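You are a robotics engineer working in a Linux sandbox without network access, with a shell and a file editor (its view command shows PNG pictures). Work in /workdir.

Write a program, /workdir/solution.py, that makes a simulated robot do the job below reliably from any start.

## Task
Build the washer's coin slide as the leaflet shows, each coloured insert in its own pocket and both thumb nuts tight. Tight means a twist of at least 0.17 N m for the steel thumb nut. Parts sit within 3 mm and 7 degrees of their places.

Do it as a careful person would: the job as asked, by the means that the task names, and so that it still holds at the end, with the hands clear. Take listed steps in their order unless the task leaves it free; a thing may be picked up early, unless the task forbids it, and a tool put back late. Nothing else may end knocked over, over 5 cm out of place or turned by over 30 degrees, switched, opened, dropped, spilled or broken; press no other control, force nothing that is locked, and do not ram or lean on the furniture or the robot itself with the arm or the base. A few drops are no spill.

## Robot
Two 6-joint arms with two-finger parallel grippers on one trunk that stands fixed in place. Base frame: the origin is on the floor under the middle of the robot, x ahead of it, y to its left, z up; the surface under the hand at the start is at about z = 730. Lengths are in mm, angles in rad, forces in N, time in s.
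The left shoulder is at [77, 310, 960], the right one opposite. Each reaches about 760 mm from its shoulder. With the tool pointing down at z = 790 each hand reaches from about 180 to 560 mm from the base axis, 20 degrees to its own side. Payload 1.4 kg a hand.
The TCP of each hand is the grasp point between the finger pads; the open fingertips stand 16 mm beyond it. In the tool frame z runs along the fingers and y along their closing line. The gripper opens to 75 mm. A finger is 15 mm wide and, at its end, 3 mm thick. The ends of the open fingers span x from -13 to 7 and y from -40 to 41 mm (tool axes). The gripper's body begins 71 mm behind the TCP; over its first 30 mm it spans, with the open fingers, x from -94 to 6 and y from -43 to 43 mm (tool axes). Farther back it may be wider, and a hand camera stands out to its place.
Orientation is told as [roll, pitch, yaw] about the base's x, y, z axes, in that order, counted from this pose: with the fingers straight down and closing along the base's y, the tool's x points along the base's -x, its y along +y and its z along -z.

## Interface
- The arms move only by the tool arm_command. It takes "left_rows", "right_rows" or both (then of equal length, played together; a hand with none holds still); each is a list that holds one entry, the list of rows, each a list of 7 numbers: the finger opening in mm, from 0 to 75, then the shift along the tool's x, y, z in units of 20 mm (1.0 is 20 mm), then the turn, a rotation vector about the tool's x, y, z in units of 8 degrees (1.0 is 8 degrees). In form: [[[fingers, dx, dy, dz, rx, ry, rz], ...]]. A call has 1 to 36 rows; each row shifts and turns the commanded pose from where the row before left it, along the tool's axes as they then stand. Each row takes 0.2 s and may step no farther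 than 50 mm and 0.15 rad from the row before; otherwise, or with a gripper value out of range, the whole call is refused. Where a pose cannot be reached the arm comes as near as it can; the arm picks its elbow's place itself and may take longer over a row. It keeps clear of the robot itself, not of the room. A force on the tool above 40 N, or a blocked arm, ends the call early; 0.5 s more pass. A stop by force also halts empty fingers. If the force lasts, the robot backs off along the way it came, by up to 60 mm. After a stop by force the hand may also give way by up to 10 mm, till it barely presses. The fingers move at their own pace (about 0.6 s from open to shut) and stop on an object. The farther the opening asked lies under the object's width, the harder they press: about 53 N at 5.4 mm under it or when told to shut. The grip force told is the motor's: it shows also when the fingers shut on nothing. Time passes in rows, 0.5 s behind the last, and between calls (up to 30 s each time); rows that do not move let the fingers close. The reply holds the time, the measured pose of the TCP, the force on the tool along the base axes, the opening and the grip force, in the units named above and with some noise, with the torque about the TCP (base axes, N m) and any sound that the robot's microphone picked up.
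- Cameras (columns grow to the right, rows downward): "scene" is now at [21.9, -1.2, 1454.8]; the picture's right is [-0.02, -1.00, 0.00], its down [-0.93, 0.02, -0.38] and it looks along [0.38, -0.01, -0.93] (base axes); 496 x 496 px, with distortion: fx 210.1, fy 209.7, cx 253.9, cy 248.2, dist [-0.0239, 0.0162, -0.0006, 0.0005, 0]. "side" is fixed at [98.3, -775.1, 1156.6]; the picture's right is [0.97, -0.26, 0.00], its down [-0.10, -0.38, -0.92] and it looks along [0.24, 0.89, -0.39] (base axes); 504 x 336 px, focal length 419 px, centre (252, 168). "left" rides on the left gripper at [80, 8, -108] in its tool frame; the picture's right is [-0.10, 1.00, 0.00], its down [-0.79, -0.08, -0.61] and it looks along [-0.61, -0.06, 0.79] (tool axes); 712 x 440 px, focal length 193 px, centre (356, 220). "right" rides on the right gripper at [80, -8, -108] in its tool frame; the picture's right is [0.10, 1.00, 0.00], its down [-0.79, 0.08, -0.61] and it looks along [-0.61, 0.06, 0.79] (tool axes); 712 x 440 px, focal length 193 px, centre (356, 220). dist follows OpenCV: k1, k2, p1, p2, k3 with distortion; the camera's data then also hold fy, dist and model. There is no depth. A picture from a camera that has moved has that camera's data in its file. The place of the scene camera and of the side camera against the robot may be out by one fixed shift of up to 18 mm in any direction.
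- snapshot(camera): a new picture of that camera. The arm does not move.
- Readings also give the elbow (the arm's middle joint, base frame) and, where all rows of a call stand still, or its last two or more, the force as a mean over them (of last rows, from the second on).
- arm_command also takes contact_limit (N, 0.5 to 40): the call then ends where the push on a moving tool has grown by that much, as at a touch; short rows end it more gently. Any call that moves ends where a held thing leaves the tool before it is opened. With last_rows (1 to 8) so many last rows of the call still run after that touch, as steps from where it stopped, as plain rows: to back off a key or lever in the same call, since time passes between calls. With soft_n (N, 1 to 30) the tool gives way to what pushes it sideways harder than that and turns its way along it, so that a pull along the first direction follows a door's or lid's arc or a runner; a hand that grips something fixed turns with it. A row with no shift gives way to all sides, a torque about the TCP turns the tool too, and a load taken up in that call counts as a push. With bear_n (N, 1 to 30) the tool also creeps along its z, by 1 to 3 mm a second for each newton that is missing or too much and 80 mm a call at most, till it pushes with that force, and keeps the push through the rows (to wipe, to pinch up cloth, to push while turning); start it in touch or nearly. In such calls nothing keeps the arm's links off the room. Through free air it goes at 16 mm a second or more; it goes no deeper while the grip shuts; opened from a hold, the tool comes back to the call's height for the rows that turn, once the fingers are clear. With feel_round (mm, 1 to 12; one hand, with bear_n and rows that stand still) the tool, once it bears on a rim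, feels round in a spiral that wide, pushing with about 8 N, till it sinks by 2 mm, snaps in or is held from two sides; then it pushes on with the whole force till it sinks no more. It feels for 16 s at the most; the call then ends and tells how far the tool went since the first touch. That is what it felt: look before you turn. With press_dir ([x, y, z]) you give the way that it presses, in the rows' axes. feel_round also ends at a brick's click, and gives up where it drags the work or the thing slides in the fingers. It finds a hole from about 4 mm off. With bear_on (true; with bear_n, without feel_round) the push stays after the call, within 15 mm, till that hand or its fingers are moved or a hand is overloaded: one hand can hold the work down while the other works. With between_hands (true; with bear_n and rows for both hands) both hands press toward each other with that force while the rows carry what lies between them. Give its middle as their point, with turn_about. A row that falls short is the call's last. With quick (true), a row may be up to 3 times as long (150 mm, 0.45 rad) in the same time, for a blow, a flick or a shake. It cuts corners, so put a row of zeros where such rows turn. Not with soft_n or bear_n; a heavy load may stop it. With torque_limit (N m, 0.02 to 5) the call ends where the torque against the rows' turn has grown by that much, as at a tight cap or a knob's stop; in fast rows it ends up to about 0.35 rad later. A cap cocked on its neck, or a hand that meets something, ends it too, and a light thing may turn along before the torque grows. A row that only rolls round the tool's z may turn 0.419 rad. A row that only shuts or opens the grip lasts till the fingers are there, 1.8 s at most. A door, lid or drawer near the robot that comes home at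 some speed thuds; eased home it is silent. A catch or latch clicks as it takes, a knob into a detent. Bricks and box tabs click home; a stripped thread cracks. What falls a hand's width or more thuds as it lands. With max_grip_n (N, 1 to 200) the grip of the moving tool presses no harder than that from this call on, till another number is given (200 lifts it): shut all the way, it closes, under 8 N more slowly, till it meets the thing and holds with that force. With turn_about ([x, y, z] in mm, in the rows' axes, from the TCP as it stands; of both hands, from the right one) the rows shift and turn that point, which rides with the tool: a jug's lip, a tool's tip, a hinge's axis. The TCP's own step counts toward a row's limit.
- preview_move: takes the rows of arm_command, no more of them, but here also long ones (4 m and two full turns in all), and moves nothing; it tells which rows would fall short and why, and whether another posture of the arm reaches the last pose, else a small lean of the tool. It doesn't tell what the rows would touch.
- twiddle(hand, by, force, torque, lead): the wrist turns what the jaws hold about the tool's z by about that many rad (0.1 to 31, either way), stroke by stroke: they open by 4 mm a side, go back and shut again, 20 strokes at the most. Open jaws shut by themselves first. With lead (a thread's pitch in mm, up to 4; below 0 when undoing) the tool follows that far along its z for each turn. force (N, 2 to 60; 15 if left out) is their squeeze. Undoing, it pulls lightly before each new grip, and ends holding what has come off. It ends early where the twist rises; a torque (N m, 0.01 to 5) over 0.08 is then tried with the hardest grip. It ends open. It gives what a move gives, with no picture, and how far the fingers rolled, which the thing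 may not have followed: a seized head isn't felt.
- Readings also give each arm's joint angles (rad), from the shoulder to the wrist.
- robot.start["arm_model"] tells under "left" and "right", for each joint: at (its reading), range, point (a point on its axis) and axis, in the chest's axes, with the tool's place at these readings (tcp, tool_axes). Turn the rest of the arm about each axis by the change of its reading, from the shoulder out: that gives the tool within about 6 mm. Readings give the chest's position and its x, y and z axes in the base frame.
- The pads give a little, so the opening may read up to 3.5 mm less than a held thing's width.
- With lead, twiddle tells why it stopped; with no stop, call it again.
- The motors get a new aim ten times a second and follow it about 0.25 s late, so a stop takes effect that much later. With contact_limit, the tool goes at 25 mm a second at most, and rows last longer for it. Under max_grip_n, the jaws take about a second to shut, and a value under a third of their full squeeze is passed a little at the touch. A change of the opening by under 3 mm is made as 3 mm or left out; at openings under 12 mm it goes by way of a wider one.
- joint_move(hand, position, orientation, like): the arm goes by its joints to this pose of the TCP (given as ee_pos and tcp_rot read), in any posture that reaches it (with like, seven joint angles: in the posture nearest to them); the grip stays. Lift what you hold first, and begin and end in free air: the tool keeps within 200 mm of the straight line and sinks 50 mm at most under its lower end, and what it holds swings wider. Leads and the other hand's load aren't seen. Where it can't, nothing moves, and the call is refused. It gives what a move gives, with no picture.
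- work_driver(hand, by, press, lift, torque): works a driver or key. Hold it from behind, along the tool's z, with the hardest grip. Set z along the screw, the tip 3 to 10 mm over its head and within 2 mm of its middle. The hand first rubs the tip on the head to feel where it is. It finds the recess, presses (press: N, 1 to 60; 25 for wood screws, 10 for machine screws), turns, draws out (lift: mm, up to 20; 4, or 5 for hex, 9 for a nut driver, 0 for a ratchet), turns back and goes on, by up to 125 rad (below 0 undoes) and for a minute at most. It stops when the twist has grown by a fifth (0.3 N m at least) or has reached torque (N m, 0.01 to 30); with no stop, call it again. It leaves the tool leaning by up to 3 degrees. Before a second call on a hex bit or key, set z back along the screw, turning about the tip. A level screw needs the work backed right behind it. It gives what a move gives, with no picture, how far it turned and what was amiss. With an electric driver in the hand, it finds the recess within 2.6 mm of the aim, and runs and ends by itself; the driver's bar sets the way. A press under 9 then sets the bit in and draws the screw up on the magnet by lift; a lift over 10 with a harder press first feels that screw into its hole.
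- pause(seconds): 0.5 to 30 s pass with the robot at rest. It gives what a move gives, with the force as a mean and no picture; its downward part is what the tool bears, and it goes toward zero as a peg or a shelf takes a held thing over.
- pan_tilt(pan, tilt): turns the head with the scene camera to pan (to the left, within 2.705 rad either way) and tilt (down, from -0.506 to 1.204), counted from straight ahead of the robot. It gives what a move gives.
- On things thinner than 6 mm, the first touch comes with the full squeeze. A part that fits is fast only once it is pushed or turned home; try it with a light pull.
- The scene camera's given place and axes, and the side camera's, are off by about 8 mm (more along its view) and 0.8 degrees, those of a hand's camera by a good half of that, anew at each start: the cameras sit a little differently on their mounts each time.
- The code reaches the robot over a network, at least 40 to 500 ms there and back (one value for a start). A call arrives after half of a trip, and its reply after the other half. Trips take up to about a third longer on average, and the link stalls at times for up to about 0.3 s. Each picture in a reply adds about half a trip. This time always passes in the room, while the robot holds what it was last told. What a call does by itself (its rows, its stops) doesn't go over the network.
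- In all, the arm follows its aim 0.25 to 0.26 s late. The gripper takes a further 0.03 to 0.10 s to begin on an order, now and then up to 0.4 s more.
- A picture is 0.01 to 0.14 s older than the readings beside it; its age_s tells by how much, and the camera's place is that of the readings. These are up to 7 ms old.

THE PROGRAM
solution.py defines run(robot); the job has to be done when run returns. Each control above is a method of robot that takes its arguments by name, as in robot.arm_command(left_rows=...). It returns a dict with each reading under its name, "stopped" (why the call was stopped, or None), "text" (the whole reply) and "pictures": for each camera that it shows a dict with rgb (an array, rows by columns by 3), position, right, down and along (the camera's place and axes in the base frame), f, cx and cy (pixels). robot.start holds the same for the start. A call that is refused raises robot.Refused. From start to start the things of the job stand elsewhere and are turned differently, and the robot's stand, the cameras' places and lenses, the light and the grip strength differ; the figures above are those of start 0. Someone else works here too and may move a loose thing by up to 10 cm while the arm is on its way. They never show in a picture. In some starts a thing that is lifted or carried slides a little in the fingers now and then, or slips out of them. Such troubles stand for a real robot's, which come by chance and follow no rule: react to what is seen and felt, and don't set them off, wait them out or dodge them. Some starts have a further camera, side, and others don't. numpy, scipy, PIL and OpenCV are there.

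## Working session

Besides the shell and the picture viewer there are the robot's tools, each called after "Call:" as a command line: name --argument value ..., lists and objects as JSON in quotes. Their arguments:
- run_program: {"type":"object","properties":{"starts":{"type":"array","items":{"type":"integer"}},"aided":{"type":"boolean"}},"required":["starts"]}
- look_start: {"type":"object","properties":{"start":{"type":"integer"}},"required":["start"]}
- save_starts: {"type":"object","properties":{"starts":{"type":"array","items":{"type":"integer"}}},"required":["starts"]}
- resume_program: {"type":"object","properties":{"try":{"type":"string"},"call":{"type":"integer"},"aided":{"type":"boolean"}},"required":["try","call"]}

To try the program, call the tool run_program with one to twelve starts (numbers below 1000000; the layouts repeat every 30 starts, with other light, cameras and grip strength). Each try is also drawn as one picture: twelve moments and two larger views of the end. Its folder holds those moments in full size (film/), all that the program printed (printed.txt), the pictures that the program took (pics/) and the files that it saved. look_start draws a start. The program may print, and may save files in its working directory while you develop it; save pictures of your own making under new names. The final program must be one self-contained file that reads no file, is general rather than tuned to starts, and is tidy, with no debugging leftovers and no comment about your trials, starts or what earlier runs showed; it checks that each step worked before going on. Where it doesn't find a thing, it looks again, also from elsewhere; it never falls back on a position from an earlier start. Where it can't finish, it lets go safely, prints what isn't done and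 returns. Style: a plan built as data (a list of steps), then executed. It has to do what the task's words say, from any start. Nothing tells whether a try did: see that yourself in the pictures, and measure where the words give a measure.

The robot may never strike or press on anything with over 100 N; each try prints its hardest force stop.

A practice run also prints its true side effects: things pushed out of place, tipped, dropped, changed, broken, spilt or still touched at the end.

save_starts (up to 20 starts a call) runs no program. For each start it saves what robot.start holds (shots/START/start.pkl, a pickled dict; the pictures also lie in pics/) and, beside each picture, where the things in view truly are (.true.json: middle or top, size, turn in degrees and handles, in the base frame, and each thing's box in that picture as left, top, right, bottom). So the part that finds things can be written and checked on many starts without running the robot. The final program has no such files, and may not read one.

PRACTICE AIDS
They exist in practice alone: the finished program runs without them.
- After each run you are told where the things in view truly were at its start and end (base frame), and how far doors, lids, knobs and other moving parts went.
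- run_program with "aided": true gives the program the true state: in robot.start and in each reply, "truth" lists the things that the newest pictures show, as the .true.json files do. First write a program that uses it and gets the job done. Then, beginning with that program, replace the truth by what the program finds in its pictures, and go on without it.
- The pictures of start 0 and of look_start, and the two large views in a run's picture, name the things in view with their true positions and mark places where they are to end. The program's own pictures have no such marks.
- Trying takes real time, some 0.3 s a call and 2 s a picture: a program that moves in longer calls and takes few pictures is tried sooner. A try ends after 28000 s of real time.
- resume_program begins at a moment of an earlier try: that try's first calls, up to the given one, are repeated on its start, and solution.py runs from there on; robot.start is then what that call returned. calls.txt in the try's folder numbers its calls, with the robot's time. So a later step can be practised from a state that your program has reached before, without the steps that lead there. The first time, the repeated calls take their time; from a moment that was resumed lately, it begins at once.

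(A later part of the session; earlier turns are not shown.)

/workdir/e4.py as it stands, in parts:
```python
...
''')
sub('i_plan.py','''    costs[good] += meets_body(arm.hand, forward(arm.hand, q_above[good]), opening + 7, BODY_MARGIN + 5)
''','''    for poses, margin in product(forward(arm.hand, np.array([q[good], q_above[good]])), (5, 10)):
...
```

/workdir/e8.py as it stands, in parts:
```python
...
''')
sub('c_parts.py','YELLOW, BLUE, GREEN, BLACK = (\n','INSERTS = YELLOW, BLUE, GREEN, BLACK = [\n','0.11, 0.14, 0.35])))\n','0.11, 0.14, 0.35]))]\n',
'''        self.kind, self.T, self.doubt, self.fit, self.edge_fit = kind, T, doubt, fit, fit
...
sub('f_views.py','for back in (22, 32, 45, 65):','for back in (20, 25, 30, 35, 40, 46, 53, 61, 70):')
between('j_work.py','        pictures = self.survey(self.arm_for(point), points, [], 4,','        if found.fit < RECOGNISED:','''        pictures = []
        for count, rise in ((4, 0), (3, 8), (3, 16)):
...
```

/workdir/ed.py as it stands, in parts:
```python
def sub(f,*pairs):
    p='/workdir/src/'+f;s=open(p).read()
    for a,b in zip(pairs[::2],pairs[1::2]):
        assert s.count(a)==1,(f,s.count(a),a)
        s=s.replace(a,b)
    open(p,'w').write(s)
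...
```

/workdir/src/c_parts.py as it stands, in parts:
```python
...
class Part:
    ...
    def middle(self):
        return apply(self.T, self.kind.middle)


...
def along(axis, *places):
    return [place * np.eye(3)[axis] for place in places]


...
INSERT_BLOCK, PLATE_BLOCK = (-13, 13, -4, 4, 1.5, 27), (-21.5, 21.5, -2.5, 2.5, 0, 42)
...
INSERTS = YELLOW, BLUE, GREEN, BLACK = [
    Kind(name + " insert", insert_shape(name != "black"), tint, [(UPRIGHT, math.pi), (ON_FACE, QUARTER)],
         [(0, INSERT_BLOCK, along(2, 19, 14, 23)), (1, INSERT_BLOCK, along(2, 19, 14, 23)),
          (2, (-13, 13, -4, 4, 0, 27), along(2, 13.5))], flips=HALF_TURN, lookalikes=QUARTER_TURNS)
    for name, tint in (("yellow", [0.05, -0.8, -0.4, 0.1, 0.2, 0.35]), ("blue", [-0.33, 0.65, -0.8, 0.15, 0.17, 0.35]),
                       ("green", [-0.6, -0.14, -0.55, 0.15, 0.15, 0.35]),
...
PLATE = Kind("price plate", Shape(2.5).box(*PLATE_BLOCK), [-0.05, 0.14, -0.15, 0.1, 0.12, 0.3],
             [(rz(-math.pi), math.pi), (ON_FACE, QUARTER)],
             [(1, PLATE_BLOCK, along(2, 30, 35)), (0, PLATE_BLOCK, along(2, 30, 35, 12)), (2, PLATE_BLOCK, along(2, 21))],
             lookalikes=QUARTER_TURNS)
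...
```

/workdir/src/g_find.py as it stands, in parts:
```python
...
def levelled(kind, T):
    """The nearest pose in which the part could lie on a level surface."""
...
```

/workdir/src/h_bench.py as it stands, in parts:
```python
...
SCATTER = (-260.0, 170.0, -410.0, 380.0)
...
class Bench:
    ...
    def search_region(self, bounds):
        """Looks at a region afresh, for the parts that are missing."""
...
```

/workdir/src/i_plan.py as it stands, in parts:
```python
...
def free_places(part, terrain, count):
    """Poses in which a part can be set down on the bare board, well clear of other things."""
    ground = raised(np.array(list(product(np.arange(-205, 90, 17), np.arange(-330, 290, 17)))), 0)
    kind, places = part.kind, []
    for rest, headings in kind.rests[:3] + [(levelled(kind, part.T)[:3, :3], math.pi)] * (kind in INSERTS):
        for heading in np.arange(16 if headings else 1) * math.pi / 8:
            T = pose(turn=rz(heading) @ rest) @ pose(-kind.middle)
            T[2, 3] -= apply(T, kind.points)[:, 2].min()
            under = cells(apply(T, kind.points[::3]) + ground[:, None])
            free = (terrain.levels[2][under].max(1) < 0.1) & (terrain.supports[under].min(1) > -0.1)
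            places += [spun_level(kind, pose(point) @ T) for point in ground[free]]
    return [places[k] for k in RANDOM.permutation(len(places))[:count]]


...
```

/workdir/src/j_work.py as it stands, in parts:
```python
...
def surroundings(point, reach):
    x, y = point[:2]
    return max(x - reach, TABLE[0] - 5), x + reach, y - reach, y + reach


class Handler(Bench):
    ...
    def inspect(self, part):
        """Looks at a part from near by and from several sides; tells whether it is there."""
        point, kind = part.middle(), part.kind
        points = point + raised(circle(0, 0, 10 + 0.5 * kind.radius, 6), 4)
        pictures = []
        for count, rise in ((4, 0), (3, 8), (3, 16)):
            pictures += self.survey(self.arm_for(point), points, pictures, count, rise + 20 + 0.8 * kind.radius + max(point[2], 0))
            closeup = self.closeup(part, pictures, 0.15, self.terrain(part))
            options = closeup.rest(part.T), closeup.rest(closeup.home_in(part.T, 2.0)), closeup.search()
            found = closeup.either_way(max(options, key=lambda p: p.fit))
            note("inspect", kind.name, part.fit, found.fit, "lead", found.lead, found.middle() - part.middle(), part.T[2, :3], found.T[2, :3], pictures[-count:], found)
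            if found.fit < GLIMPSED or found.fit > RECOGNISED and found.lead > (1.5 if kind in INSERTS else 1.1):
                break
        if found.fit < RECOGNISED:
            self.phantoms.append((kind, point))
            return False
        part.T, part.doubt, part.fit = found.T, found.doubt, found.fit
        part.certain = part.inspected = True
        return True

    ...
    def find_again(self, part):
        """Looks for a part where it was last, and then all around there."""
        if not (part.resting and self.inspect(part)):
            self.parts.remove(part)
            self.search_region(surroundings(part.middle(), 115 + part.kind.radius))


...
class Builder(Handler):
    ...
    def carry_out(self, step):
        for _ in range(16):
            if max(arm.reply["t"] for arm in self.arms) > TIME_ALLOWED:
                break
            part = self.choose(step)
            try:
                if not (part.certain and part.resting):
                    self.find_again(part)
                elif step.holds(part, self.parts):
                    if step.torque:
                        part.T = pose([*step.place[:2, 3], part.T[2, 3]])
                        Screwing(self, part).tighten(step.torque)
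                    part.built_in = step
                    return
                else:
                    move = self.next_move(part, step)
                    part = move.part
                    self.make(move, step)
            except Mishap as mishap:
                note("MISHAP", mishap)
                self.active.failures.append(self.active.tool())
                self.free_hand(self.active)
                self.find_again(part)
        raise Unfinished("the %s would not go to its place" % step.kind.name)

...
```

```bash
cd /workdir && export OMP_NUM_THREADS=1 OPENBLAS_NUM_THREADS=1; n=$(grep -n "pushed" runs/029_start33/notes.txt | cut -d: -f1); tail -n +$n runs/029_start33/notes.txt | head -42 | cut -c1-150; grep -n "^27[0-9]" runs/029_start33/notes.txt | cut -c1-150
```

```text
102 pushed -1 T[-1 -0 -0.0] tilt6
111 inspect price plate 0.39 0.49 lead 1.56 [-1.92 0.36 0.32] [0.00 0.00 1.00] [0.00 0.09 1.00] #45(0.59) #46(0.58) #47(0.63) #48(0.65) T[1 -1 -0.3] t
111 MOVE price plate right [-124 -290 21] True True 1.82 43.00 [-0.68 -0.00 -0.73] [-0.61 0.00 -0.79]
114   track 0.56 0.57 [1.0 0.0 -0.3|-0.1 -0.5 -0.3]
114 refit price plate 0.56 [0.54 -0.02 -0.18] #49(0.58) T[0 -1 -0.1] tilt6
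114 over [-6.2 -1.8 -6.3|0.0 1.7 -1.6]
120   track 0.48 0.53 [0.8 0.1 -0.7|0.0 0.8 -0.4]
120 refit price plate 0.48 [0.46 0.01 -0.08] #50(0.55) T[-0 -1 -0.1] tilt6
120 at [-1.6 -0.4 -1.8|0.2 0.3 -0.1]
123   track 0.50 0.54 [0.7 -0.0 -0.5|0.1 0.6 -0.9]
123 refit price plate 0.50 [0.38 -0.07 -0.03] #51(0.55) T[-0 -1 -0.0] tilt6
123 at [0.6 -2.2 -0.6|-0.5 -0.4 -0.7]
124 width 42.00 43.00 31.80
125 closed 0.42 [0.09 -0.03 -0.19] [0.00 -0.00 0.00] #52(0.55) T[-1 0 -0.1] tilt6
126 lifted [7.4 0.9 3.0|0.1 -1.1 0.0]
128   track 0.48 0.49 [0.4 0.1 0.0|0.0 0.1 -0.0]
128 hold 0.48 #53(0.53) T[-3 -1 0.8] tilt2
128 arrive [6.4 2.7 3.4|0.6 -1.2 0.4]
130   track 0.38 0.47 [-2.0 -0.0 -0.1|-0.0 0.2 -0.0]
130 hold 0.38 #54(0.53) T[-3 -0 0.8] tilt1
130 hover [1.0 -1.1 -0.5|0.1 -0.2 -0.1]
134   track 0.42 0.43 [0.3 0.1 -0.0|0.0 0.1 -0.0]
134 hold 0.42 #55(0.55) T[-2 -0 0.6] tilt1
134 hover [0.4 -0.3 -0.7|0.3 0.0 -0.0]
136   track 0.41 0.42 [0.2 0.1 0.2|0.0 0.2 0.0]
136 hold 0.41 #56(0.52) T[-2 -0 0.3] tilt1
136 down [1.2 1.3 -0.9|-0.4 -0.3 0.5] [-0.24 -0.18 0.00] [0.00 0.00 0.00]
138   track 0.42 0.46 [-1.5 -0.1 -0.2|-0.1 0.2 0.0]
138 hold 0.42 #57(0.55) T[-3 -1 0.0] tilt1
138 hover [2.6 2.3 -2.3|0.9 -0.3 -0.5]
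140   track 0.39 0.46 [-1.5 -0.0 -0.2|0.1 0.2 -0.1]
140 hold 0.39 #58(0.54) T[-3 0 0.4] tilt1
140 hover [0.0 -0.1 -0.0|0.5 0.2 -0.5]
142   track 0.40 0.41 [0.0 0.1 0.2|0.0 0.2 -0.0]
142 hold 0.40 #59(0.50) T[-3 0 0.4] tilt1
142 down [0.8 0.7 -1.0|-0.4 -0.3 0.5] [-0.79 -0.75 0.00] [0.00 0.00 0.00]
144   track 0.46 0.49 [0.2 0.1 0.3|-0.0 0.2 0.0]
144 hold 0.46 #60(0.54) T[-3 -0 0.6] tilt2
144 hover [3.8 3.4 1.2|1.4 -0.8 -0.5]
147   track 0.38 0.44 [-2.5 0.0 -0.1|0.1 0.2 -0.1]
147 hold 0.38 #61(0.54) T[-2 0 0.8] tilt1
147 hover [-0.5 -0.5 -0.6|0.5 0.1 -0.5]
226:271   track 0.39 0.40 [-0.0 0.1 0.2|0.0 0.2 0.0]
227:271 hold 0.39 #104(0.51) T[-2 -0 1.1] tilt0
228:271 down [2.6 -1.1 -9.6|-0.4 -1.2 -0.5] [-0.12 -0.21 0.00] [1.99 -1.15 0.00]
229:273   track 0.39 0.39 [0.2 0.1 0.2|0.0 0.2 0.0]
230:273 hold 0.39 #105(0.49) T[-2 -0 0.4] tilt0
231:273 down [2.7 -1.1 -4.9|-0.4 -1.1 -0.6] [-0.12 -0.21 0.00] [1.99 -1.15 0.00]
232:275   track 0.38 0.38 [0.5 0.0 0.1|0.0 0.1 -0.0]
233:275 hold 0.38 #106(0.49) T[-2 0 0.7] tilt1
234:275 seated [-1.5 -1.4 1.3|-0.1 0.2 -0.1]
235:278   track 0.38 0.40 [2.0 0.3 -0.7|-0.2 -0.3 -1.4]
236:278 refit price plate 0.38 [1.17 0.24 -0.42] #107(0.57) T[-1 -0 -0.2] tilt0
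237:278 placed [1.2 0.2 -0.4|0.0 -0.1 -0.7]
238:278 TIME price plate 998 56 541
```

```bash
cd /workdir && cat > /tmp/e.py <<'E'
from ed import *
sub('c_parts.py','''[(1, PLATE_BLOCK, along(2, 30, 35)), (0, PLATE_BLOCK, along(2, 30, 35, 12)), (2, PLATE_BLOCK, along(2, 21))],''',
'''[(1, PLATE_BLOCK, along(2, 30, 35)), (2, PLATE_BLOCK, along(2, 21)), (0, PLATE_BLOCK, along(2, 30, 35, 12))],''')
sub('i_plan.py','''    for rest, headings in kind.rests[:3] + [(levelled(kind, part.T)[:3, :3], math.pi)] * (kind in INSERTS):
''','''    for rest, headings in kind.rests[:3] + [(levelled(kind, part.T)[:3, :3], math.pi)] * (kind in INSERTS + [PLATE]):
''')
sub('j_work.py','''        part.certain = part.inspected = True
''','''        part.certain = part.inspected = np.linalg.norm(found.middle() - point) < 12
''','''        """Looks for a part where it was last, and then all around there."""
        if not (part.resting and self.inspect(part)):
            self.parts.remove(part)
            self.search_region(surroundings(part.middle(), 115 + part.kind.radius))
''','''        """Looks for a part where it was last, and then all around there; all over, if it may never have been there."""
        was_there = part.certain or part.in_view is not None
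        if not (part.resting and self.inspect(part)):
            self.parts.remove(part)
            self.search_region(surroundings(part.middle(), 115 + part.kind.radius) if was_there else SCATTER)
''','''        for _ in range(16):
''','''        for _ in range(24):
''')
E
python /tmp/e.py; echo 'STEPS=list(range(18));TIGHTEN=True;CAP=16000;MAXMIS=8' > steps.py; ./mk.sh exp_a.py steps.py; python names.py; grep -n "STROKES\|TIME thumb\|TIME chute" runs/023_start3[15]/notes.txt; sed -n '/STROKES/,/TIME/p' runs/023_start35/notes.txt | head -90 | cut -c1-120
```

```text
undefined {'EXTRA'}
unused {'__init__', '__getattr__'}
unknown attrs set()
runs/023_start31/notes.txt:592:1019 STROKES left 140.00 [-0.43 0.00 -0.90]
runs/023_start31/notes.txt:665:1099 STROKES left 180.00 [-0.43 0.00 -0.90]
runs/023_start31/notes.txt:758:1208 STROKES left 130.00 [-0.43 0.00 -0.90]
runs/023_start35/notes.txt:601:584 STROKES left 90.00 [-0.56 0.00 -0.83]
runs/023_start35/notes.txt:728:747 STROKES left 160.00 [-0.43 0.00 -0.90]
runs/023_start35/notes.txt:800:824 STROKES left 130.00 [-0.43 0.00 -0.90]
584 STROKES left 90.00 [-0.56 0.00 -0.83]
587 nut 0.39 [0.14 -0.20 5.96] #231(0.54)
589 stroke True 9.60 24.20 -0.07 [-0.3 1.6 1.5|-0.2 0.5 1.7]
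590 back [3.8 -2.2 2.2|-0.4 -0.5 -1.2]
592 stroke True 15.80 24.20 -0.04 [-0.6 2.0 0.6|0.2 0.7 1.6]
593 back [-0.7 -0.8 0.2|-0.1 -0.2 -1.2]
594 stroke True 12.80 24.30 0.03 [-0.2 1.6 0.0|0.1 0.8 1.7]
595 back [1.1 -1.9 -0.3|-0.4 -0.5 -1.6]
596 nut 0.36 [0.18 -0.44 5.43] #232(0.55)
597 stroke True 15.20 24.20 -0.01 [-0.7 2.2 -0.6|0.1 0.7 1.7]
598 back [-1.4 -0.3 -1.6|-0.2 -0.2 -1.5]
599 stroke True 14.70 24.20 -0.09 [-0.7 1.8 -1.6|0.1 0.6 1.5]
600 back [1.1 -0.8 1.0|-0.3 -0.5 -1.5]
601 stroke True 12.60 24.20 0.01 [-0.2 0.4 1.1|-0.2 0.5 1.5]
602 back [0.6 0.3 0.5|-0.4 -0.5 -1.5]
603 nut 0.36 [0.14 -0.39 4.69] #233(0.54)
604 stroke True 14.50 24.20 0.01 [-0.2 1.0 -0.0|-0.3 0.4 1.6]
605 back [-0.9 0.4 0.3|-0.1 -0.4 -1.3]
606 stroke True 11.90 24.30 -0.11 [-0.4 1.5 0.2|-0.0 0.4 1.8]
607 back [-2.8 1.0 -1.9|-0.1 0.0 -1.6]
608 stroke True 10.50 24.20 0.03 [-0.9 2.8 -1.8|0.0 0.9 1.8]
609 back [1.0 -0.5 0.0|-0.3 -0.4 -1.5]
610 nut 0.40 [0.19 -0.36 3.83] #234(0.55)
611 stroke True 12.70 24.30 -0.03 [0.7 -0.8 0.4|-0.4 0.0 1.4]
612 back [1.7 -0.2 -0.0|-0.4 -0.6 -1.4]
613 stroke True 15.40 24.30 -0.07 [0.9 -0.8 0.4|-0.6 -0.2 1.4]
614 back [-2.4 -0.4 -0.6|-0.7 -0.1 -1.2]
615 stroke True 11.50 24.30 -0.06 [-0.9 2.8 -0.5|-0.2 0.5 1.9]
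616 back [-0.7 1.1 -0.6|-0.3 -0.2 -1.3]
617 nut 0.34 [0.24 -0.52 3.19] #235(0.54)
618 stroke True 11.60 24.30 -0.01 [-0.2 1.0 0.8|-0.5 0.3 1.6]
619 back [-0.2 -0.1 0.3|-0.4 -0.2 -1.4]
620 stroke True 12.30 24.30 -0.05 [-0.1 1.1 0.6|-0.4 0.2 1.6]
621 back [0.4 -0.7 1.0|-0.4 -0.5 -1.5]
622 stroke True 11.90 24.30 0.01 [0.1 1.1 1.2|-0.4 0.2 1.7]
623 back [0.2 -0.4 0.5|-0.4 -0.4 -1.5]
624 nut 0.38 [0.19 -0.38 2.29] #236(0.54)
625 stroke True 12.00 24.30 -0.07 [-0.1 0.4 0.5|-0.4 0.1 1.5]
626 back [1.0 0.4 1.3|-0.6 -0.5 -1.4]
627 stroke True 11.90 24.30 -0.02 [-0.3 0.4 1.2|-0.5 0.3 1.5]
628 back [-2.1 0.8 0.3|-0.2 -0.2 -1.5]
629 stroke True 11.30 24.30 -0.08 [-0.6 1.6 0.4|-0.2 0.5 1.8]
630 back [0.2 0.1 -1.0|-0.3 -0.2 -1.4]
631 nut 0.42 [0.17 -0.41 1.67] #237(0.52)
632 stroke True 11.80 24.30 -0.05 [0.3 0.5 -0.5|-0.3 0.1 1.7]
633 back [0.4 1.2 0.3|-0.2 -0.4 -1.3]
634 stroke True 10.90 24.30 -0.05 [-0.2 1.0 0.6|-0.4 0.1 1.6]
635 back [-0.4 -0.7 -0.6|-0.3 -0.2 -1.5]
636 stroke True 11.60 24.30 -0.07 [-0.2 1.1 -0.3|-0.4 0.1 1.6]
637 back [-0.2 -0.4 0.3|-0.3 -0.4 -1.5]
638 nut 0.41 [0.17 -0.40 0.86] #238(0.52)
639 stroke True 59.10 23.80 -0.03 [-0.6 1.6 -0.1|-0.2 0.1 1.4]
640 back [2.2 -2.4 1.0|-0.6 -0.8 -1.5]
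641 stroke True 59.60 23.80 0.03 [0.4 -0.3 1.3|-0.6 -0.1 1.6]
642 back [1.0 -0.7 0.0|-0.7 -0.8 -1.6]
643 stroke True 59.50 23.70 -0.05 [0.1 0.3 0.4|-0.5 0.0 1.6]
644 back [-4.0 1.5 -0.1|-0.3 -0.1 -1.5]
645 nut 0.40 [0.15 -0.38 0.13] #239(0.52)
648 stroke False 59.00 23.50 -0.28 [-2.7 -1.5 0.5|-1.6 -1.0 -80.5]
651 back [-0.2 1.9 -1.5|0.0 0.0 -0.8]
652 nut 0.41 [0.15 -0.38 0.06] #240(0.53)
655 stroke True 58.50 23.40 0.33 [-0.3 -0.3 -0.3|0.1 0.2 -0.9]
659 TIME 2620 88
747 STROKES left 160.00 [-0.43 0.00 -0.90]
750 nut 0.49 [0.10 -0.26 5.97] #278(0.58)
752 stroke True 14.90 24.20 -0.07 [0.4 1.5 1.6|0.7 0.5 1.7]
753 back [4.8 3.2 1.2|-0.2 -0.4 -0.6]
755 stroke True 11.80 24.30 -0.09 [0.6 2.2 0.7|0.6 0.2 1.6]
756 back [0.9 -0.8 0.4|-0.0 -0.2 -1.2]
757 stroke True 14.80 23.80 -0.03 [0.2 1.6 0.8|0.7 0.4 1.6]
758 back [1.9 -1.3 1.0|-0.1 -0.5 -1.0]
759 nut 0.50 [0.13 -0.19 4.52] #279(0.57)
760 stroke True 15.30 24.30 -0.13 [0.4 1.8 0.7|0.6 0.5 1.6]
761 back [0.6 -0.6 1.5|-0.2 -0.2 -0.9]
762 stroke True 10.40 24.00 -0.06 [0.3 1.8 0.8|0.4 0.3 1.5]
763 back [0.9 -0.8 -0.3|-0.3 -0.6 -1.3]
764 stroke True 12.30 24.20 -0.06 [0.2 1.4 -0.3|0.6 0.4 1.4]
765 back [-0.3 0.2 -0.1|-0.2 -0.5 -1.1]
766 nut 0.47 [0.13 -0.07 2.96] #280(0.56)
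767 stroke True 13.00 24.30 -0.07 [-0.2 1.1 0.4|0.7 0.4 1.4]
768 back [1.2 -1.3 -0.4|-0.4 -0.6 -1.1]
769 stroke True 14.30 23.80 -0.09 [-0.2 1.4 -0.4|0.4 0.3 1.5]
770 back [-0.1 -0.2 0.9|-0.5 -0.6 -1.3]
771 stroke True 15.00 24.30 -0.12 [-0.1 1.4 1.6|0.6 0.7 1.7]
772 back [-1.6 0.3 0.3|-0.3 -0.3 -1.3]
773 nut 0.42 [0.21 -0.16 1.56] #281(0.57)
774 stroke True 11.30 24.20 -0.08 [0.2 1.5 0.5|0.6 0.6 1.6]
775 back [1.8 -0.4 -1.0|-0.3 -0.6 -1.3]
776 stroke True 9.90 24.00 -0.07 [-0.2 0.9 -0.6|0.5 0.5 1.4]
777 back [1.1 -0.1 0.8|-0.4 -0.6 -1.4]
```

Call:
run_program --starts '[4,8,11,15,17,19]' --aided true

```text
start 4: the program ran to its end; ended at 2526 s after 1244 calls; force stops 1, the hardest at 40 N; side effects: none; picture: runs/030_start4/film.png
truly, at the start (base frame, mm): coin carrier middle [405.0, 32.0, 765.0], turned -88.0 degrees; guide roller middle [666.0, 55.0, 749.0], turned 51.0 degrees; guide roller middle [465.0, 51.0, 749.0], turned -79.0 degrees; guide roller middle [556.0, 355.0, 749.0], turned -146.0 degrees; guide roller middle [496.0, 254.0, 749.0], turned 82.0 degrees; return spring middle [643.0, 272.0, 748.0], turned 117.0 degrees; return spring middle [671.0, 343.0, 745.0], turned -3.0 degrees; ratchet bar middle [329.0, 81.0, 750.0], turned -25.0 degrees; yellow coin insert middle [356.0, -227.0, 753.0], turned 52.0 degrees; black blank insert middle [460.0, 81.0, 753.0], turned 7.0 degrees; blue coin insert middle [336.0, -181.0, 753.0], turned 135.0 degrees; green coin insert middle [495.0, -275.0, 753.0], turned 56.0 degrees; black blank insert middle [668.0, -312.0, 734.0], turned 1.0 degrees; yellow coin insert middle [418.0, -230.0, 753.0], turned 61.0 degrees; chute cover middle [407.0, 362.0, 754.0], turned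 67.0 degrees; price plate middle [445.0, -227.0, 761.0], turned -88.0 degrees
truly, at the end (base frame, mm): coin carrier middle [560.0, 9.0, 777.0], turned -88.0 degrees; guide roller middle [521.0, 34.0, 769.0], turned 107.0 degrees; guide roller middle [519.0, 95.0, 769.0], turned 23.0 degrees; guide roller middle [599.0, 37.0, 769.0], turned -171.0 degrees; return spring middle [538.0, 133.0, 768.0], turned 92.0 degrees; return spring middle [576.0, 135.0, 768.0], turned -89.0 degrees; ratchet bar middle [558.0, 50.0, 773.0], turned 92.0 degrees; yellow coin insert middle [581.0, -43.0, 776.0], turned 92.0 degrees; black blank insert middle [579.0, 2.0, 776.0], turned -89.0 degrees; blue coin insert middle [560.0, 2.0, 776.0], turned 92.0 degrees; green coin insert middle [562.0, -43.0, 776.0], turned 92.0 degrees; black blank insert middle [542.0, -44.0, 776.0], turned 92.0 degrees; yellow coin insert middle [541.0, 1.0, 776.0], turned 91.0 degrees; chute cover middle [558.0, 92.0, 799.0], turned -88.0 degrees; price plate middle [558.0, 105.0, 817.0], turned -88.0 degrees; steel thumb nut middle [599.0, 67.0, 800.0], turned -152.0 degrees
STOP 318 arm_command stopped in row 5 (left hand): the force on the tool passed its limit at 40 N (the readings are from after the stop); the commanded pose is now the measured one []
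STOP 1012 arm_command stopped in row 25 (left hand): the torque grew by the amount asked; the commanded pose is now the measured one []
STOP 1092 arm_command stopped in row 34 (left hand): the torque grew by the amount asked; the commanded pose is now the measured one []
The coin slide is built and both nuts are tight.
cpu 197 real 6563 mishaps ['81 MISHAP the guide roller is not there', '205 MISHAP the guide roller did not go in']

start 8: the program ran to its end; ended at 2080 s after 960 calls; force stops 0; side effects: none; picture: runs/030_start8/film.png
truly, at the start (base frame, mm): coin carrier middle [404.0, 91.0, 765.0], turned -90.0 degrees; guide roller middle [629.0, 373.0, 749.0], turned 107.0 degrees; guide roller middle [316.0, 255.0, 739.0], turned 140.0 degrees; guide roller middle [607.0, 301.0, 749.0], turned -27.0 degrees; guide roller middle [617.0, 454.0, 739.0], turned 3.0 degrees; return spring middle [486.0, 342.0, 748.0], turned -92.0 degrees; return spring middle [655.0, 185.0, 748.0], turned -172.0 degrees; ratchet bar middle [398.0, -246.0, 747.0], turned 118.0 degrees; yellow coin insert middle [353.0, 23.0, 753.0], turned -73.0 degrees; black blank insert middle [459.0, 5.0, 753.0], turned -137.0 degrees; blue coin insert middle [575.0, -120.0, 753.0], turned 50.0 degrees; green coin insert middle [557.0, -225.0, 753.0], turned 176.0 degrees; black blank insert middle [352.0, -209.0, 753.0], turned 82.0 degrees; yellow coin insert middle [608.0, -214.0, 753.0], turned -172.0 degrees; chute cover middle [353.0, 368.0, 759.0], turned -90.0 degrees; price plate middle [438.0, -169.0, 761.0], turned -90.0 degrees
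truly, at the end (base frame, mm): coin carrier middle [558.0, 65.0, 777.0], turned -90.0 degrees; guide roller middle [597.0, 91.0, 769.0], turned 150.0 degrees; guide roller middle [597.0, 152.0, 769.0], turned 125.0 degrees; guide roller middle [519.0, 151.0, 769.0], turned -90.0 degrees; guide roller middle [519.0, 92.0, 769.0], turned 15.0 degrees; return spring middle [539.0, 190.0, 768.0], turned -90.0 degrees; return spring middle [577.0, 191.0, 768.0], turned 90.0 degrees; ratchet bar middle [557.0, 106.0, 773.0], turned 91.0 degrees; yellow coin insert middle [539.0, 58.0, 776.0], turned -90.0 degrees; black blank insert middle [539.0, 11.0, 776.0], turned -91.0 degrees; blue coin insert middle [558.0, 58.0, 776.0], turned 90.0 degrees; green coin insert middle [558.0, 11.0, 776.0], turned 90.0 degrees; black blank insert middle [577.0, 58.0, 776.0], turned 90.0 degrees; yellow coin insert middle [577.0, 11.0, 776.0], turned -89.0 degrees; chute cover middle [557.0, 147.0, 799.0], turned -90.0 degrees; price plate middle [558.0, 159.0, 817.0], turned -90.0 degrees
STOP 267 arm_command None [('right hand out of reach, approached as far as the arm can', "row 1 (row 1: the arm can't take that pose from this posture; short by 0.0 mm and 0.052 rad)")]
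STOP 765 arm_command stopped in row 36 (left hand): the torque grew by the amount asked; the commanded pose is now the measured one []
STOP 789 arm_command stopped in row 36 (left hand): the torque grew by the amount asked; the commanded pose is now the measured one []
STOP 812 arm_command stopped in row 32 (left hand): the torque grew by the amount asked; the commanded pose is now the measured one []
STOP 884 arm_command stopped in row 19 (left hand): the torque grew by the amount asked; the commanded pose is now the measured one []
The coin slide is built and both nuts are tight.
cpu 151 real 5439 mishaps ['418 MISHAP the return spring is not there']

start 11: the program ran to its end; ended at 1734 s after 822 calls; force stops 0; side effects: none; picture: runs/030_start11/film.png
truly, at the start (base frame, mm): coin carrier middle [322.0, 30.0, 762.0], turned -91.0 degrees; guide roller middle [616.0, 212.0, 749.0], turned -135.0 degrees; guide roller middle [481.0, 408.0, 739.0], turned 6.0 degrees; guide roller middle [519.0, 331.0, 749.0], turned 28.0 degrees; guide roller middle [626.0, 390.0, 739.0], turned 30.0 degrees; return spring middle [418.0, 289.0, 748.0], turned 17.0 degrees; return spring middle [599.0, 322.0, 748.0], turned -61.0 degrees; ratchet bar middle [279.0, -249.0, 736.0], turned -106.0 degrees; yellow coin insert middle [616.0, -66.0, 753.0], turned 36.0 degrees; black blank insert middle [431.0, -85.0, 753.0], turned 74.0 degrees; blue coin insert middle [505.0, -305.0, 743.0], turned 90.0 degrees; green coin insert middle [438.0, -144.0, 753.0], turned -23.0 degrees; black blank insert middle [531.0, -296.0, 734.0], turned 170.0 degrees; yellow coin insert middle [435.0, -186.0, 753.0], turned 118.0 degrees; chute cover middle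 [346.0, 213.0, 761.0], turned -2.0 degrees; price plate middle [408.0, -215.0, 761.0], turned -88.0 degrees
truly, at the end (base frame, mm): coin carrier middle [520.0, 23.0, 777.0], turned -88.0 degrees; guide roller middle [556.0, 111.0, 769.0], turned 169.0 degrees; guide roller middle [481.0, 48.0, 769.0], turned -43.0 degrees; guide roller middle [558.0, 51.0, 769.0], turned 121.0 degrees; guide roller middle [478.0, 108.0, 769.0], turned -75.0 degrees; return spring middle [497.0, 147.0, 768.0], turned -88.0 degrees; return spring middle [535.0, 149.0, 768.0], turned -88.0 degrees; ratchet bar middle [518.0, 64.0, 773.0], turned 92.0 degrees; yellow coin insert middle [541.0, -29.0, 776.0], turned 92.0 degrees; black blank insert middle [539.0, 17.0, 776.0], turned 91.0 degrees; blue coin insert middle [520.0, 16.0, 776.0], turned 92.0 degrees; green coin insert middle [522.0, -30.0, 776.0], turned -88.0 degrees; black blank insert middle [503.0, -30.0, 776.0], turned -88.0 degrees; yellow coin insert middle [501.0, 16.0, 776.0], turned 92.0 degrees; chute cover middle [517.0, 104.0, 799.0], turned -88.0 degrees; price plate middle [516.0, 118.0, 817.0], turned -88.0 degrees
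STOP 674 arm_command stopped in row 19 (left hand): the torque grew by the amount asked; the commanded pose is now the measured one []
STOP 767 arm_command stopped in row 6 (left hand): the torque grew by the amount asked; the commanded pose is now the measured one []
The coin slide is built and both nuts are tight.
cpu 123 real 4170 mishaps []

start 15: the program ran to its end; ended at 1760 s after 801 calls; force stops 0; side effects: none; picture: runs/030_start15/film.png
truly, at the start (base frame, mm): coin carrier middle [306.0, 87.0, 765.0], turned -96.0 degrees; guide roller middle [521.0, -104.0, 749.0], turned -93.0 degrees; guide roller middle [570.0, 251.0, 749.0], turned 168.0 degrees; guide roller middle [554.0, 187.0, 749.0], turned -144.0 degrees; guide roller middle [403.0, 380.0, 749.0], turned 168.0 degrees; return spring middle [465.0, 324.0, 748.0], turned 22.0 degrees; return spring middle [612.0, 350.0, 738.0], turned 52.0 degrees; ratchet bar middle [430.0, -249.0, 750.0], turned -36.0 degrees; yellow coin insert middle [244.0, -277.0, 734.0], turned 178.0 degrees; black blank insert middle [495.0, -247.0, 753.0], turned 158.0 degrees; blue coin insert middle [334.0, -253.0, 753.0], turned 122.0 degrees; green coin insert middle [554.0, -210.0, 753.0], turned -129.0 degrees; black blank insert middle [230.0, -72.0, 753.0], turned -21.0 degrees; yellow coin insert middle [340.0, -116.0, 753.0], turned -68.0 degrees; chute cover middle [315.0, 281.0, 761.0], turned -91.0 degrees; price plate middle [333.0, -200.0, 761.0], turned -91.0 degrees
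truly, at the end (base frame, mm): coin carrier middle [460.0, 31.0, 777.0], turned -91.0 degrees; guide roller middle [423.0, 118.0, 769.0], turned 173.0 degrees; guide roller middle [501.0, 116.0, 769.0], turned 136.0 degrees; guide roller middle [500.0, 56.0, 769.0], turned 14.0 degrees; guide roller middle [421.0, 58.0, 769.0], turned 134.0 degrees; return spring middle [481.0, 155.0, 768.0], turned -91.0 degrees; return spring middle [444.0, 157.0, 768.0], turned -91.0 degrees; ratchet bar middle [460.0, 71.0, 773.0], turned 89.0 degrees; yellow coin insert middle [441.0, 24.0, 776.0], turned -92.0 degrees; black blank insert middle [440.0, -22.0, 776.0], turned 90.0 degrees; blue coin insert middle [460.0, 23.0, 776.0], turned -91.0 degrees; green coin insert middle [459.0, -22.0, 776.0], turned -91.0 degrees; black blank insert middle [478.0, 23.0, 776.0], turned -91.0 degrees; yellow coin insert middle [478.0, -23.0, 776.0], turned -91.0 degrees; chute cover middle [462.0, 114.0, 799.0], turned -91.0 degrees; price plate middle [462.0, 126.0, 817.0], turned -91.0 degrees
STOP 214 arm_command None [('right hand out of reach, approached as far as the arm can', "row 1 (row 1: the arm can't take that pose from this posture; short by 0.0 mm and 0.07 rad)")]
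STOP 274 arm_command None [('right hand out of reach, approached as far as the arm can', "row 1 (row 1: the arm can't take that pose from this posture; short by 0.0 mm and 0.052 rad)")]
STOP 632 arm_command stopped in row 4 (left hand): the torque grew by the amount asked; the commanded pose is now the measured one []
STOP 717 arm_command stopped in row 4 (left hand): the torque grew by the amount asked; the commanded pose is now the measured one []
STOP 744 arm_command stopped in row 16 (left hand): the torque grew by the amount asked; the commanded pose is now the measured one []
The coin slide is built and both nuts are tight.
cpu 118 real 4052 mishaps []

start 17: the program ran to its end; ended at 1475 s after 673 calls; force stops 0; side effects: none; picture: runs/030_start17/film.png
truly, at the start (base frame, mm): coin carrier middle [262.0, -98.0, 765.0], turned -96.0 degrees; guide roller middle [525.0, 168.0, 749.0], turned -125.0 degrees; guide roller middle [538.0, 241.0, 739.0], turned 180.0 degrees; guide roller middle [522.0, 12.0, 749.0], turned 61.0 degrees; guide roller middle [330.0, -69.0, 749.0], turned 164.0 degrees; return spring middle [532.0, 123.0, 748.0], turned -167.0 degrees; return spring middle [460.0, 64.0, 748.0], turned -123.0 degrees; ratchet bar middle [454.0, -468.0, 736.0], turned 3.0 degrees; yellow coin insert middle [513.0, -106.0, 753.0], turned 158.0 degrees; black blank insert middle [474.0, -351.0, 753.0], turned 83.0 degrees; blue coin insert middle [223.0, -308.0, 753.0], turned -24.0 degrees; green coin insert middle [505.0, -265.0, 753.0], turned -140.0 degrees; black blank insert middle [446.0, -382.0, 753.0], turned 69.0 degrees; yellow coin insert middle [216.0, -393.0, 753.0], turned -140.0 degrees; chute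 cover middle [298.0, 182.0, 760.0], turned 21.0 degrees; price plate middle [268.0, -360.0, 761.0], turned -96.0 degrees
truly, at the end (base frame, mm): coin carrier middle [414.0, -140.0, 777.0], turned -96.0 degrees; guide roller middle [383.0, -50.0, 769.0], turned -141.0 degrees; guide roller middle [377.0, -109.0, 769.0], turned 10.0 degrees; guide roller middle [460.0, -58.0, 769.0], turned 30.0 degrees; guide roller middle [455.0, -118.0, 769.0], turned -58.0 degrees; return spring middle [444.0, -17.0, 768.0], turned 84.0 degrees; return spring middle [407.0, -14.0, 768.0], turned 84.0 degrees; ratchet bar middle [417.0, -99.0, 773.0], turned 84.0 degrees; yellow coin insert middle [395.0, -144.0, 776.0], turned 84.0 degrees; black blank insert middle [432.0, -148.0, 776.0], turned 84.0 degrees; blue coin insert middle [414.0, -147.0, 776.0], turned 84.0 degrees; green coin insert middle [408.0, -192.0, 776.0], turned -96.0 degrees; black blank insert middle [389.0, -191.0, 776.0], turned 85.0 degrees; yellow coin insert middle [427.0, -194.0, 776.0], turned -94.0 degrees; chute cover middle [422.0, -57.0, 799.0], turned -96.0 degrees; price plate middle [423.0, -44.0, 817.0], turned -96.0 degrees
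STOP 551 arm_command stopped in row 6 (right hand): the torque grew by the amount asked; the commanded pose is now the measured one []
STOP 618 arm_command stopped in row 9 (right hand): the torque grew by the amount asked; the commanded pose is now the measured one []
The coin slide is built and both nuts are tight.
cpu 109 real 3538 mishaps []

start 19: the program ran to its end; ended at 1785 s after 847 calls; force stops 0; side effects: none; picture: runs/030_start19/film.png
truly, at the start (base frame, mm): coin carrier middle [416.0, -61.0, 765.0], turned -89.0 degrees; guide roller middle [325.0, 63.0, 739.0], turned 161.0 degrees; guide roller middle [588.0, 158.0, 749.0], turned 1.0 degrees; guide roller middle [652.0, 117.0, 749.0], turned 33.0 degrees; guide roller middle [574.0, 220.0, 749.0], turned 57.0 degrees; return spring middle [635.0, 276.0, 748.0], turned -9.0 degrees; return spring middle [343.0, -82.0, 748.0], turned 36.0 degrees; ratchet bar middle [370.0, -235.0, 750.0], turned 39.0 degrees; yellow coin insert middle [426.0, -198.0, 753.0], turned 155.0 degrees; black blank insert middle [543.0, -205.0, 753.0], turned 2.0 degrees; blue coin insert middle [364.0, -379.0, 753.0], turned 100.0 degrees; green coin insert middle [458.0, -378.0, 753.0], turned -72.0 degrees; black blank insert middle [644.0, -192.0, 753.0], turned -34.0 degrees; yellow coin insert middle [631.0, -350.0, 753.0], turned 0.0 degrees; chute cover middle [371.0, 249.0, 756.0], turned 96.0 degrees; price plate middle [456.0, -320.0, 761.0], turned -89.0 degrees
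truly, at the end (base frame, mm): coin carrier middle [572.0, -83.0, 777.0], turned -89.0 degrees; guide roller middle [609.0, 5.0, 769.0], turned 147.0 degrees; guide roller middle [531.0, 2.0, 769.0], turned -7.0 degrees; guide roller middle [610.0, -56.0, 769.0], turned 60.0 degrees; guide roller middle [532.0, -58.0, 769.0], turned 133.0 degrees; return spring middle [588.0, 43.0, 768.0], turned -89.0 degrees; return spring middle [550.0, 41.0, 768.0], turned -89.0 degrees; ratchet bar middle [571.0, -43.0, 773.0], turned 91.0 degrees; yellow coin insert middle [554.0, -90.0, 776.0], turned 91.0 degrees; black blank insert middle [555.0, -136.0, 776.0], turned -88.0 degrees; blue coin insert middle [572.0, -90.0, 776.0], turned 92.0 degrees; green coin insert middle [574.0, -136.0, 776.0], turned -89.0 degrees; black blank insert middle [591.0, -89.0, 776.0], turned -88.0 degrees; yellow coin insert middle [592.0, -136.0, 776.0], turned -89.0 degrees; chute cover middle [570.0, 0.0, 799.0], turned -88.0 degrees; price plate middle [569.0, 13.0, 817.0], turned -88.0 degrees
STOP 696 arm_command stopped in row 27 (right hand): the torque grew by the amount asked; the commanded pose is now the measured one []
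STOP 787 arm_command stopped in row 27 (right hand): the torque grew by the amount asked; the commanded pose is now the measured one []
The coin slide is built and both nuts are tight.
cpu 120 real 4843 mishaps []
```

```bash
cd /workdir; cp -r src src_run30; for s in 4 8 11 15 17 19; do echo == $s; grep -A7 "stroke False" runs/030_start$s/notes.txt | grep "stroke\|nut \|TIME" | cut -c1-70 | sed 's/\[.*|/[/' | tr '\n' ';' | sed 's/TIME thumb nut/TIME/g' | fold -w 220; echo; grep STROKES runs/030_start$s/notes.txt; done
```

```text
== 4
1012 stroke False 52.10 23.80 -0.09 [0.2 0.4 -8.1];1016 nut 0.39 [0.10 -0.31 -0.33] #371(0.37);1018 stroke True 52.60 23.20 0.29 [0.4 0.5 -1.0];1019 stroke True 51.90 23.40 0.32 [0.3 0.3 -1.1];1023 TIME 4764 170 1967;102
3 MOVE thumb nut right [102 -193 11] True True 1.20 24.60 [-0.61 0.;1092 stroke False 52.10 23.80 -0.06 [-0.3 0.4 -35.6];1096 nut 0.43 [0.09 -0.14 -0.41] #386(0.54);1098 stroke True 51.90 23.40 0.24 [0.1 0.2 -0.6];1099 s
troke True 52.60 23.40 0.47 [0.4 0.3 -0.7];1103 TIME 5874 176 2283;
940 STROKES left 80.00 [-0.68 0.00 -0.73]
1045 STROKES left 140.00 [-0.56 0.00 -0.83]
== 8
765 stroke False 58.60 23.80 -0.09 [1.3 1.3 -7.8];769 nut 0.43 [0.19 -0.26 0.91] #299(0.49);774 stroke True 59.40 23.20 0.08 [0.1 -0.1 0.3];775 stroke True 58.40 23.20 0.13 [0.2 -0.2 0.1];776 stroke True 58.90 23.20 0.12
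 [0.1 -0.3 0.4];777 stroke True 59.20 23.20 0.05 [0.1 -0.3 0.6];778 stroke True 59.00 23.20 0.08 [0.2 -0.3 0.7];789 stroke False 59.60 23.50 -0.13 [0.9 1.1 -7.5];793 nut 0.38 [0.23 -0.29 0.35] #300(0.50);798 stroke True 
58.60 23.80 0.11 [0.0 -0.1 0.4];799 stroke True 59.10 23.80 0.07 [0.2 -0.3 0.1];800 stroke True 59.10 23.80 0.08 [0.2 -0.4 0.2];801 stroke True 59.40 23.80 0.10 [0.0 -0.2 0.5];802 stroke True 58.70 23.80 0.11 [0.0 -0.2 0
.2];812 stroke False 59.10 23.20 -0.18 [0.7 0.6 -24.5];816 nut 0.43 [0.25 -0.29 -0.10] #301(0.50);820 stroke True 58.40 23.50 0.25 [0.0 0.2 -0.1];821 stroke True 59.50 23.20 0.27 [0.1 0.2 -0.4];822 stroke True 59.00 23.2
0 0.24 [0.2 0.4 -0.9];823 stroke True 59.00 23.20 0.54 [0.1 0.4 -1.2];827 TIME 4415 135 1675;884 stroke False 59.90 23.80 -0.24 [0.0 -0.6 -137.1];888 nut 0.49 [0.04 -0.05 -0.01] #315(0.56);890 stroke True 58.80 23.50 0.2
6 [0.0 -0.3 -1.2];891 stroke True 59.00 23.20 0.36 [0.0 0.0 -1.7];895 TIME 5168 140 1950;
722 STROKES left 120.00 [-0.68 0.00 -0.73]
851 STROKES left 190.00 [-0.15 0.00 -0.99]
== 11
674 stroke False 57.80 23.50 -0.01 [0.0 0.3 -66.4];678 nut 0.40 [0.15 -0.31 0.24] #271(0.49);681 stroke True 57.80 23.30 0.17 [0.3 0.4 -0.9];682 stroke True 57.80 23.30 0.21 [0.1 0.1 -0.6];683 stroke True 58.10 23.50 0.3
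6 [0.2 0.1 -0.8];687 TIME 3077 109 1338;696 inspect thumb nut 0.32 0.44 lead 5.04 [-0.02 0.47 -0.03] [-0.00 0.;767 stroke False 58.10 23.30 -0.13 [-0.3 -0.3 175.0];771 nut 0.46 [0.13 -0.11 -0.16] #292(0.62);776 stroke Tr
ue 58.00 23.80 0.41 [-0.1 -0.0 -1.9];780 TIME 4026 116 1650;
624 STROKES left 120.00 [-0.56 0.00 -0.83]
733 STROKES left 195.00 [-0.15 0.00 -0.99]
== 15
632 stroke False 54.90 23.50 -0.20 [-0.6 0.3 171.0];636 nut 0.42 [-0.00 -0.01 -0.28] #247(0.59);639 stroke True 55.10 23.50 0.17 [-0.1 -0.2 -0.9];640 stroke True 54.70 23.30 0.29 [-0.0 -0.3 -1.2];641 stroke True 54.90 23
.30 0.38 [-0.0 -0.4 -2.0];645 TIME 2821 101 1292;654 inspect thumb nut 0.34 0.45 lead 2.04 [-0.45 -0.29 -0.01] [0.27 0.;717 stroke False 54.80 23.80 -0.04 [0.9 -0.8 164.3];721 nut 0.34 [0.14 -0.04 0.60] #271(0.60);724 st
roke True 54.80 23.50 0.02 [0.0 0.0 0.5];725 stroke True 54.70 23.50 0.09 [-0.1 -0.2 0.1];726 stroke True 55.00 23.50 0.08 [0.0 -0.0 -0.2];727 stroke True 55.00 23.50 0.05 [0.0 -0.1 0.5];728 stroke True 54.50 23.50 0.04 
[0.1 -0.1 0.1];744 stroke False 54.90 23.80 -0.07 [-0.7 0.5 -156.3];748 nut 0.29 [0.02 -0.08 -0.23] #272(0.63);751 stroke True 55.10 23.50 0.21 [0.0 0.1 -0.9];752 stroke True 54.30 23.30 0.30 [-0.1 -0.2 -1.2];753 stroke 
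True 55.70 23.30 0.41 [-0.1 -0.3 -1.5];757 TIME 3887 110 1662;
600 STROKES left 195.00 [-0.15 0.00 -0.99]
691 STROKES left 200.00 [0.00 0.00 -1.00]
== 17
551 stroke False 56.20 23.80 -0.23 [0.2 0.2 175.1];555 nut 0.40 [-0.14 -0.18 0.09] #213(0.56);558 stroke True 55.80 23.20 0.31 [0.3 0.1 -1.5];559 stroke True 55.30 23.20 0.33 [0.2 0.1 -1.9];563 TIME 2474 99 1112;563 MOVE
 thumb nut left [-224 79 11] True True 0.57 24.60 [0.13 0.00 -;618 stroke False 55.90 23.80 -0.13 [0.6 0.0 -174.1];622 nut 0.39 [0.01 -0.05 -0.51] #226(0.69);624 stroke True 55.80 23.80 0.25 [0.0 0.1 -1.3];625 stroke Tru
e 56.10 23.80 0.31 [-0.0 -0.1 -1.5];626 stroke True 56.00 23.50 0.21 [0.1 -0.2 -1.0];627 stroke True 55.60 23.20 0.27 [-0.1 -0.2 -1.0];628 stroke True 55.60 23.00 0.38 [-0.0 -0.1 -2.2];
520 STROKES right 195.00 [-0.15 0.00 -0.99]
584 STROKES right 195.00 [-0.15 0.00 -0.99]
== 19
696 stroke False 54.10 23.30 -0.23 [-0.5 0.8 -2.7];700 nut 0.33 [-0.04 0.01 0.01] #247(0.65);703 stroke True 54.40 23.90 0.33 [-0.3 0.4 -0.9];707 TIME 3378 106 1349;715 inspect thumb nut 0.32 0.50 lead 4.92 [-0.25 0.08 -
0.04] [-0.00 0.;715 MOVE thumb nut right [102 -236 11] True True 1.07 24.60 [-0.61 0.0;787 stroke False 53.80 23.30 -0.03 [0.1 0.4 -50.7];791 nut 0.42 [-0.13 -0.05 0.29] #268(0.66);793 stroke True 53.60 23.90 0.26 [-0.4 
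-0.1 -0.1];794 stroke True 54.10 23.70 0.09 [-0.1 -0.1 0.3];795 stroke True 53.60 23.30 0.11 [-0.0 0.0 -0.1];796 stroke True 53.80 23.30 0.30 [-0.3 0.7 -0.9];797 stroke True 53.90 23.50 0.43 [-0.3 0.3 -0.8];
616 STROKES right 80.00 [-0.68 0.00 -0.73]
735 STROKES right 130.00 [-0.78 0.00 -0.62]
```

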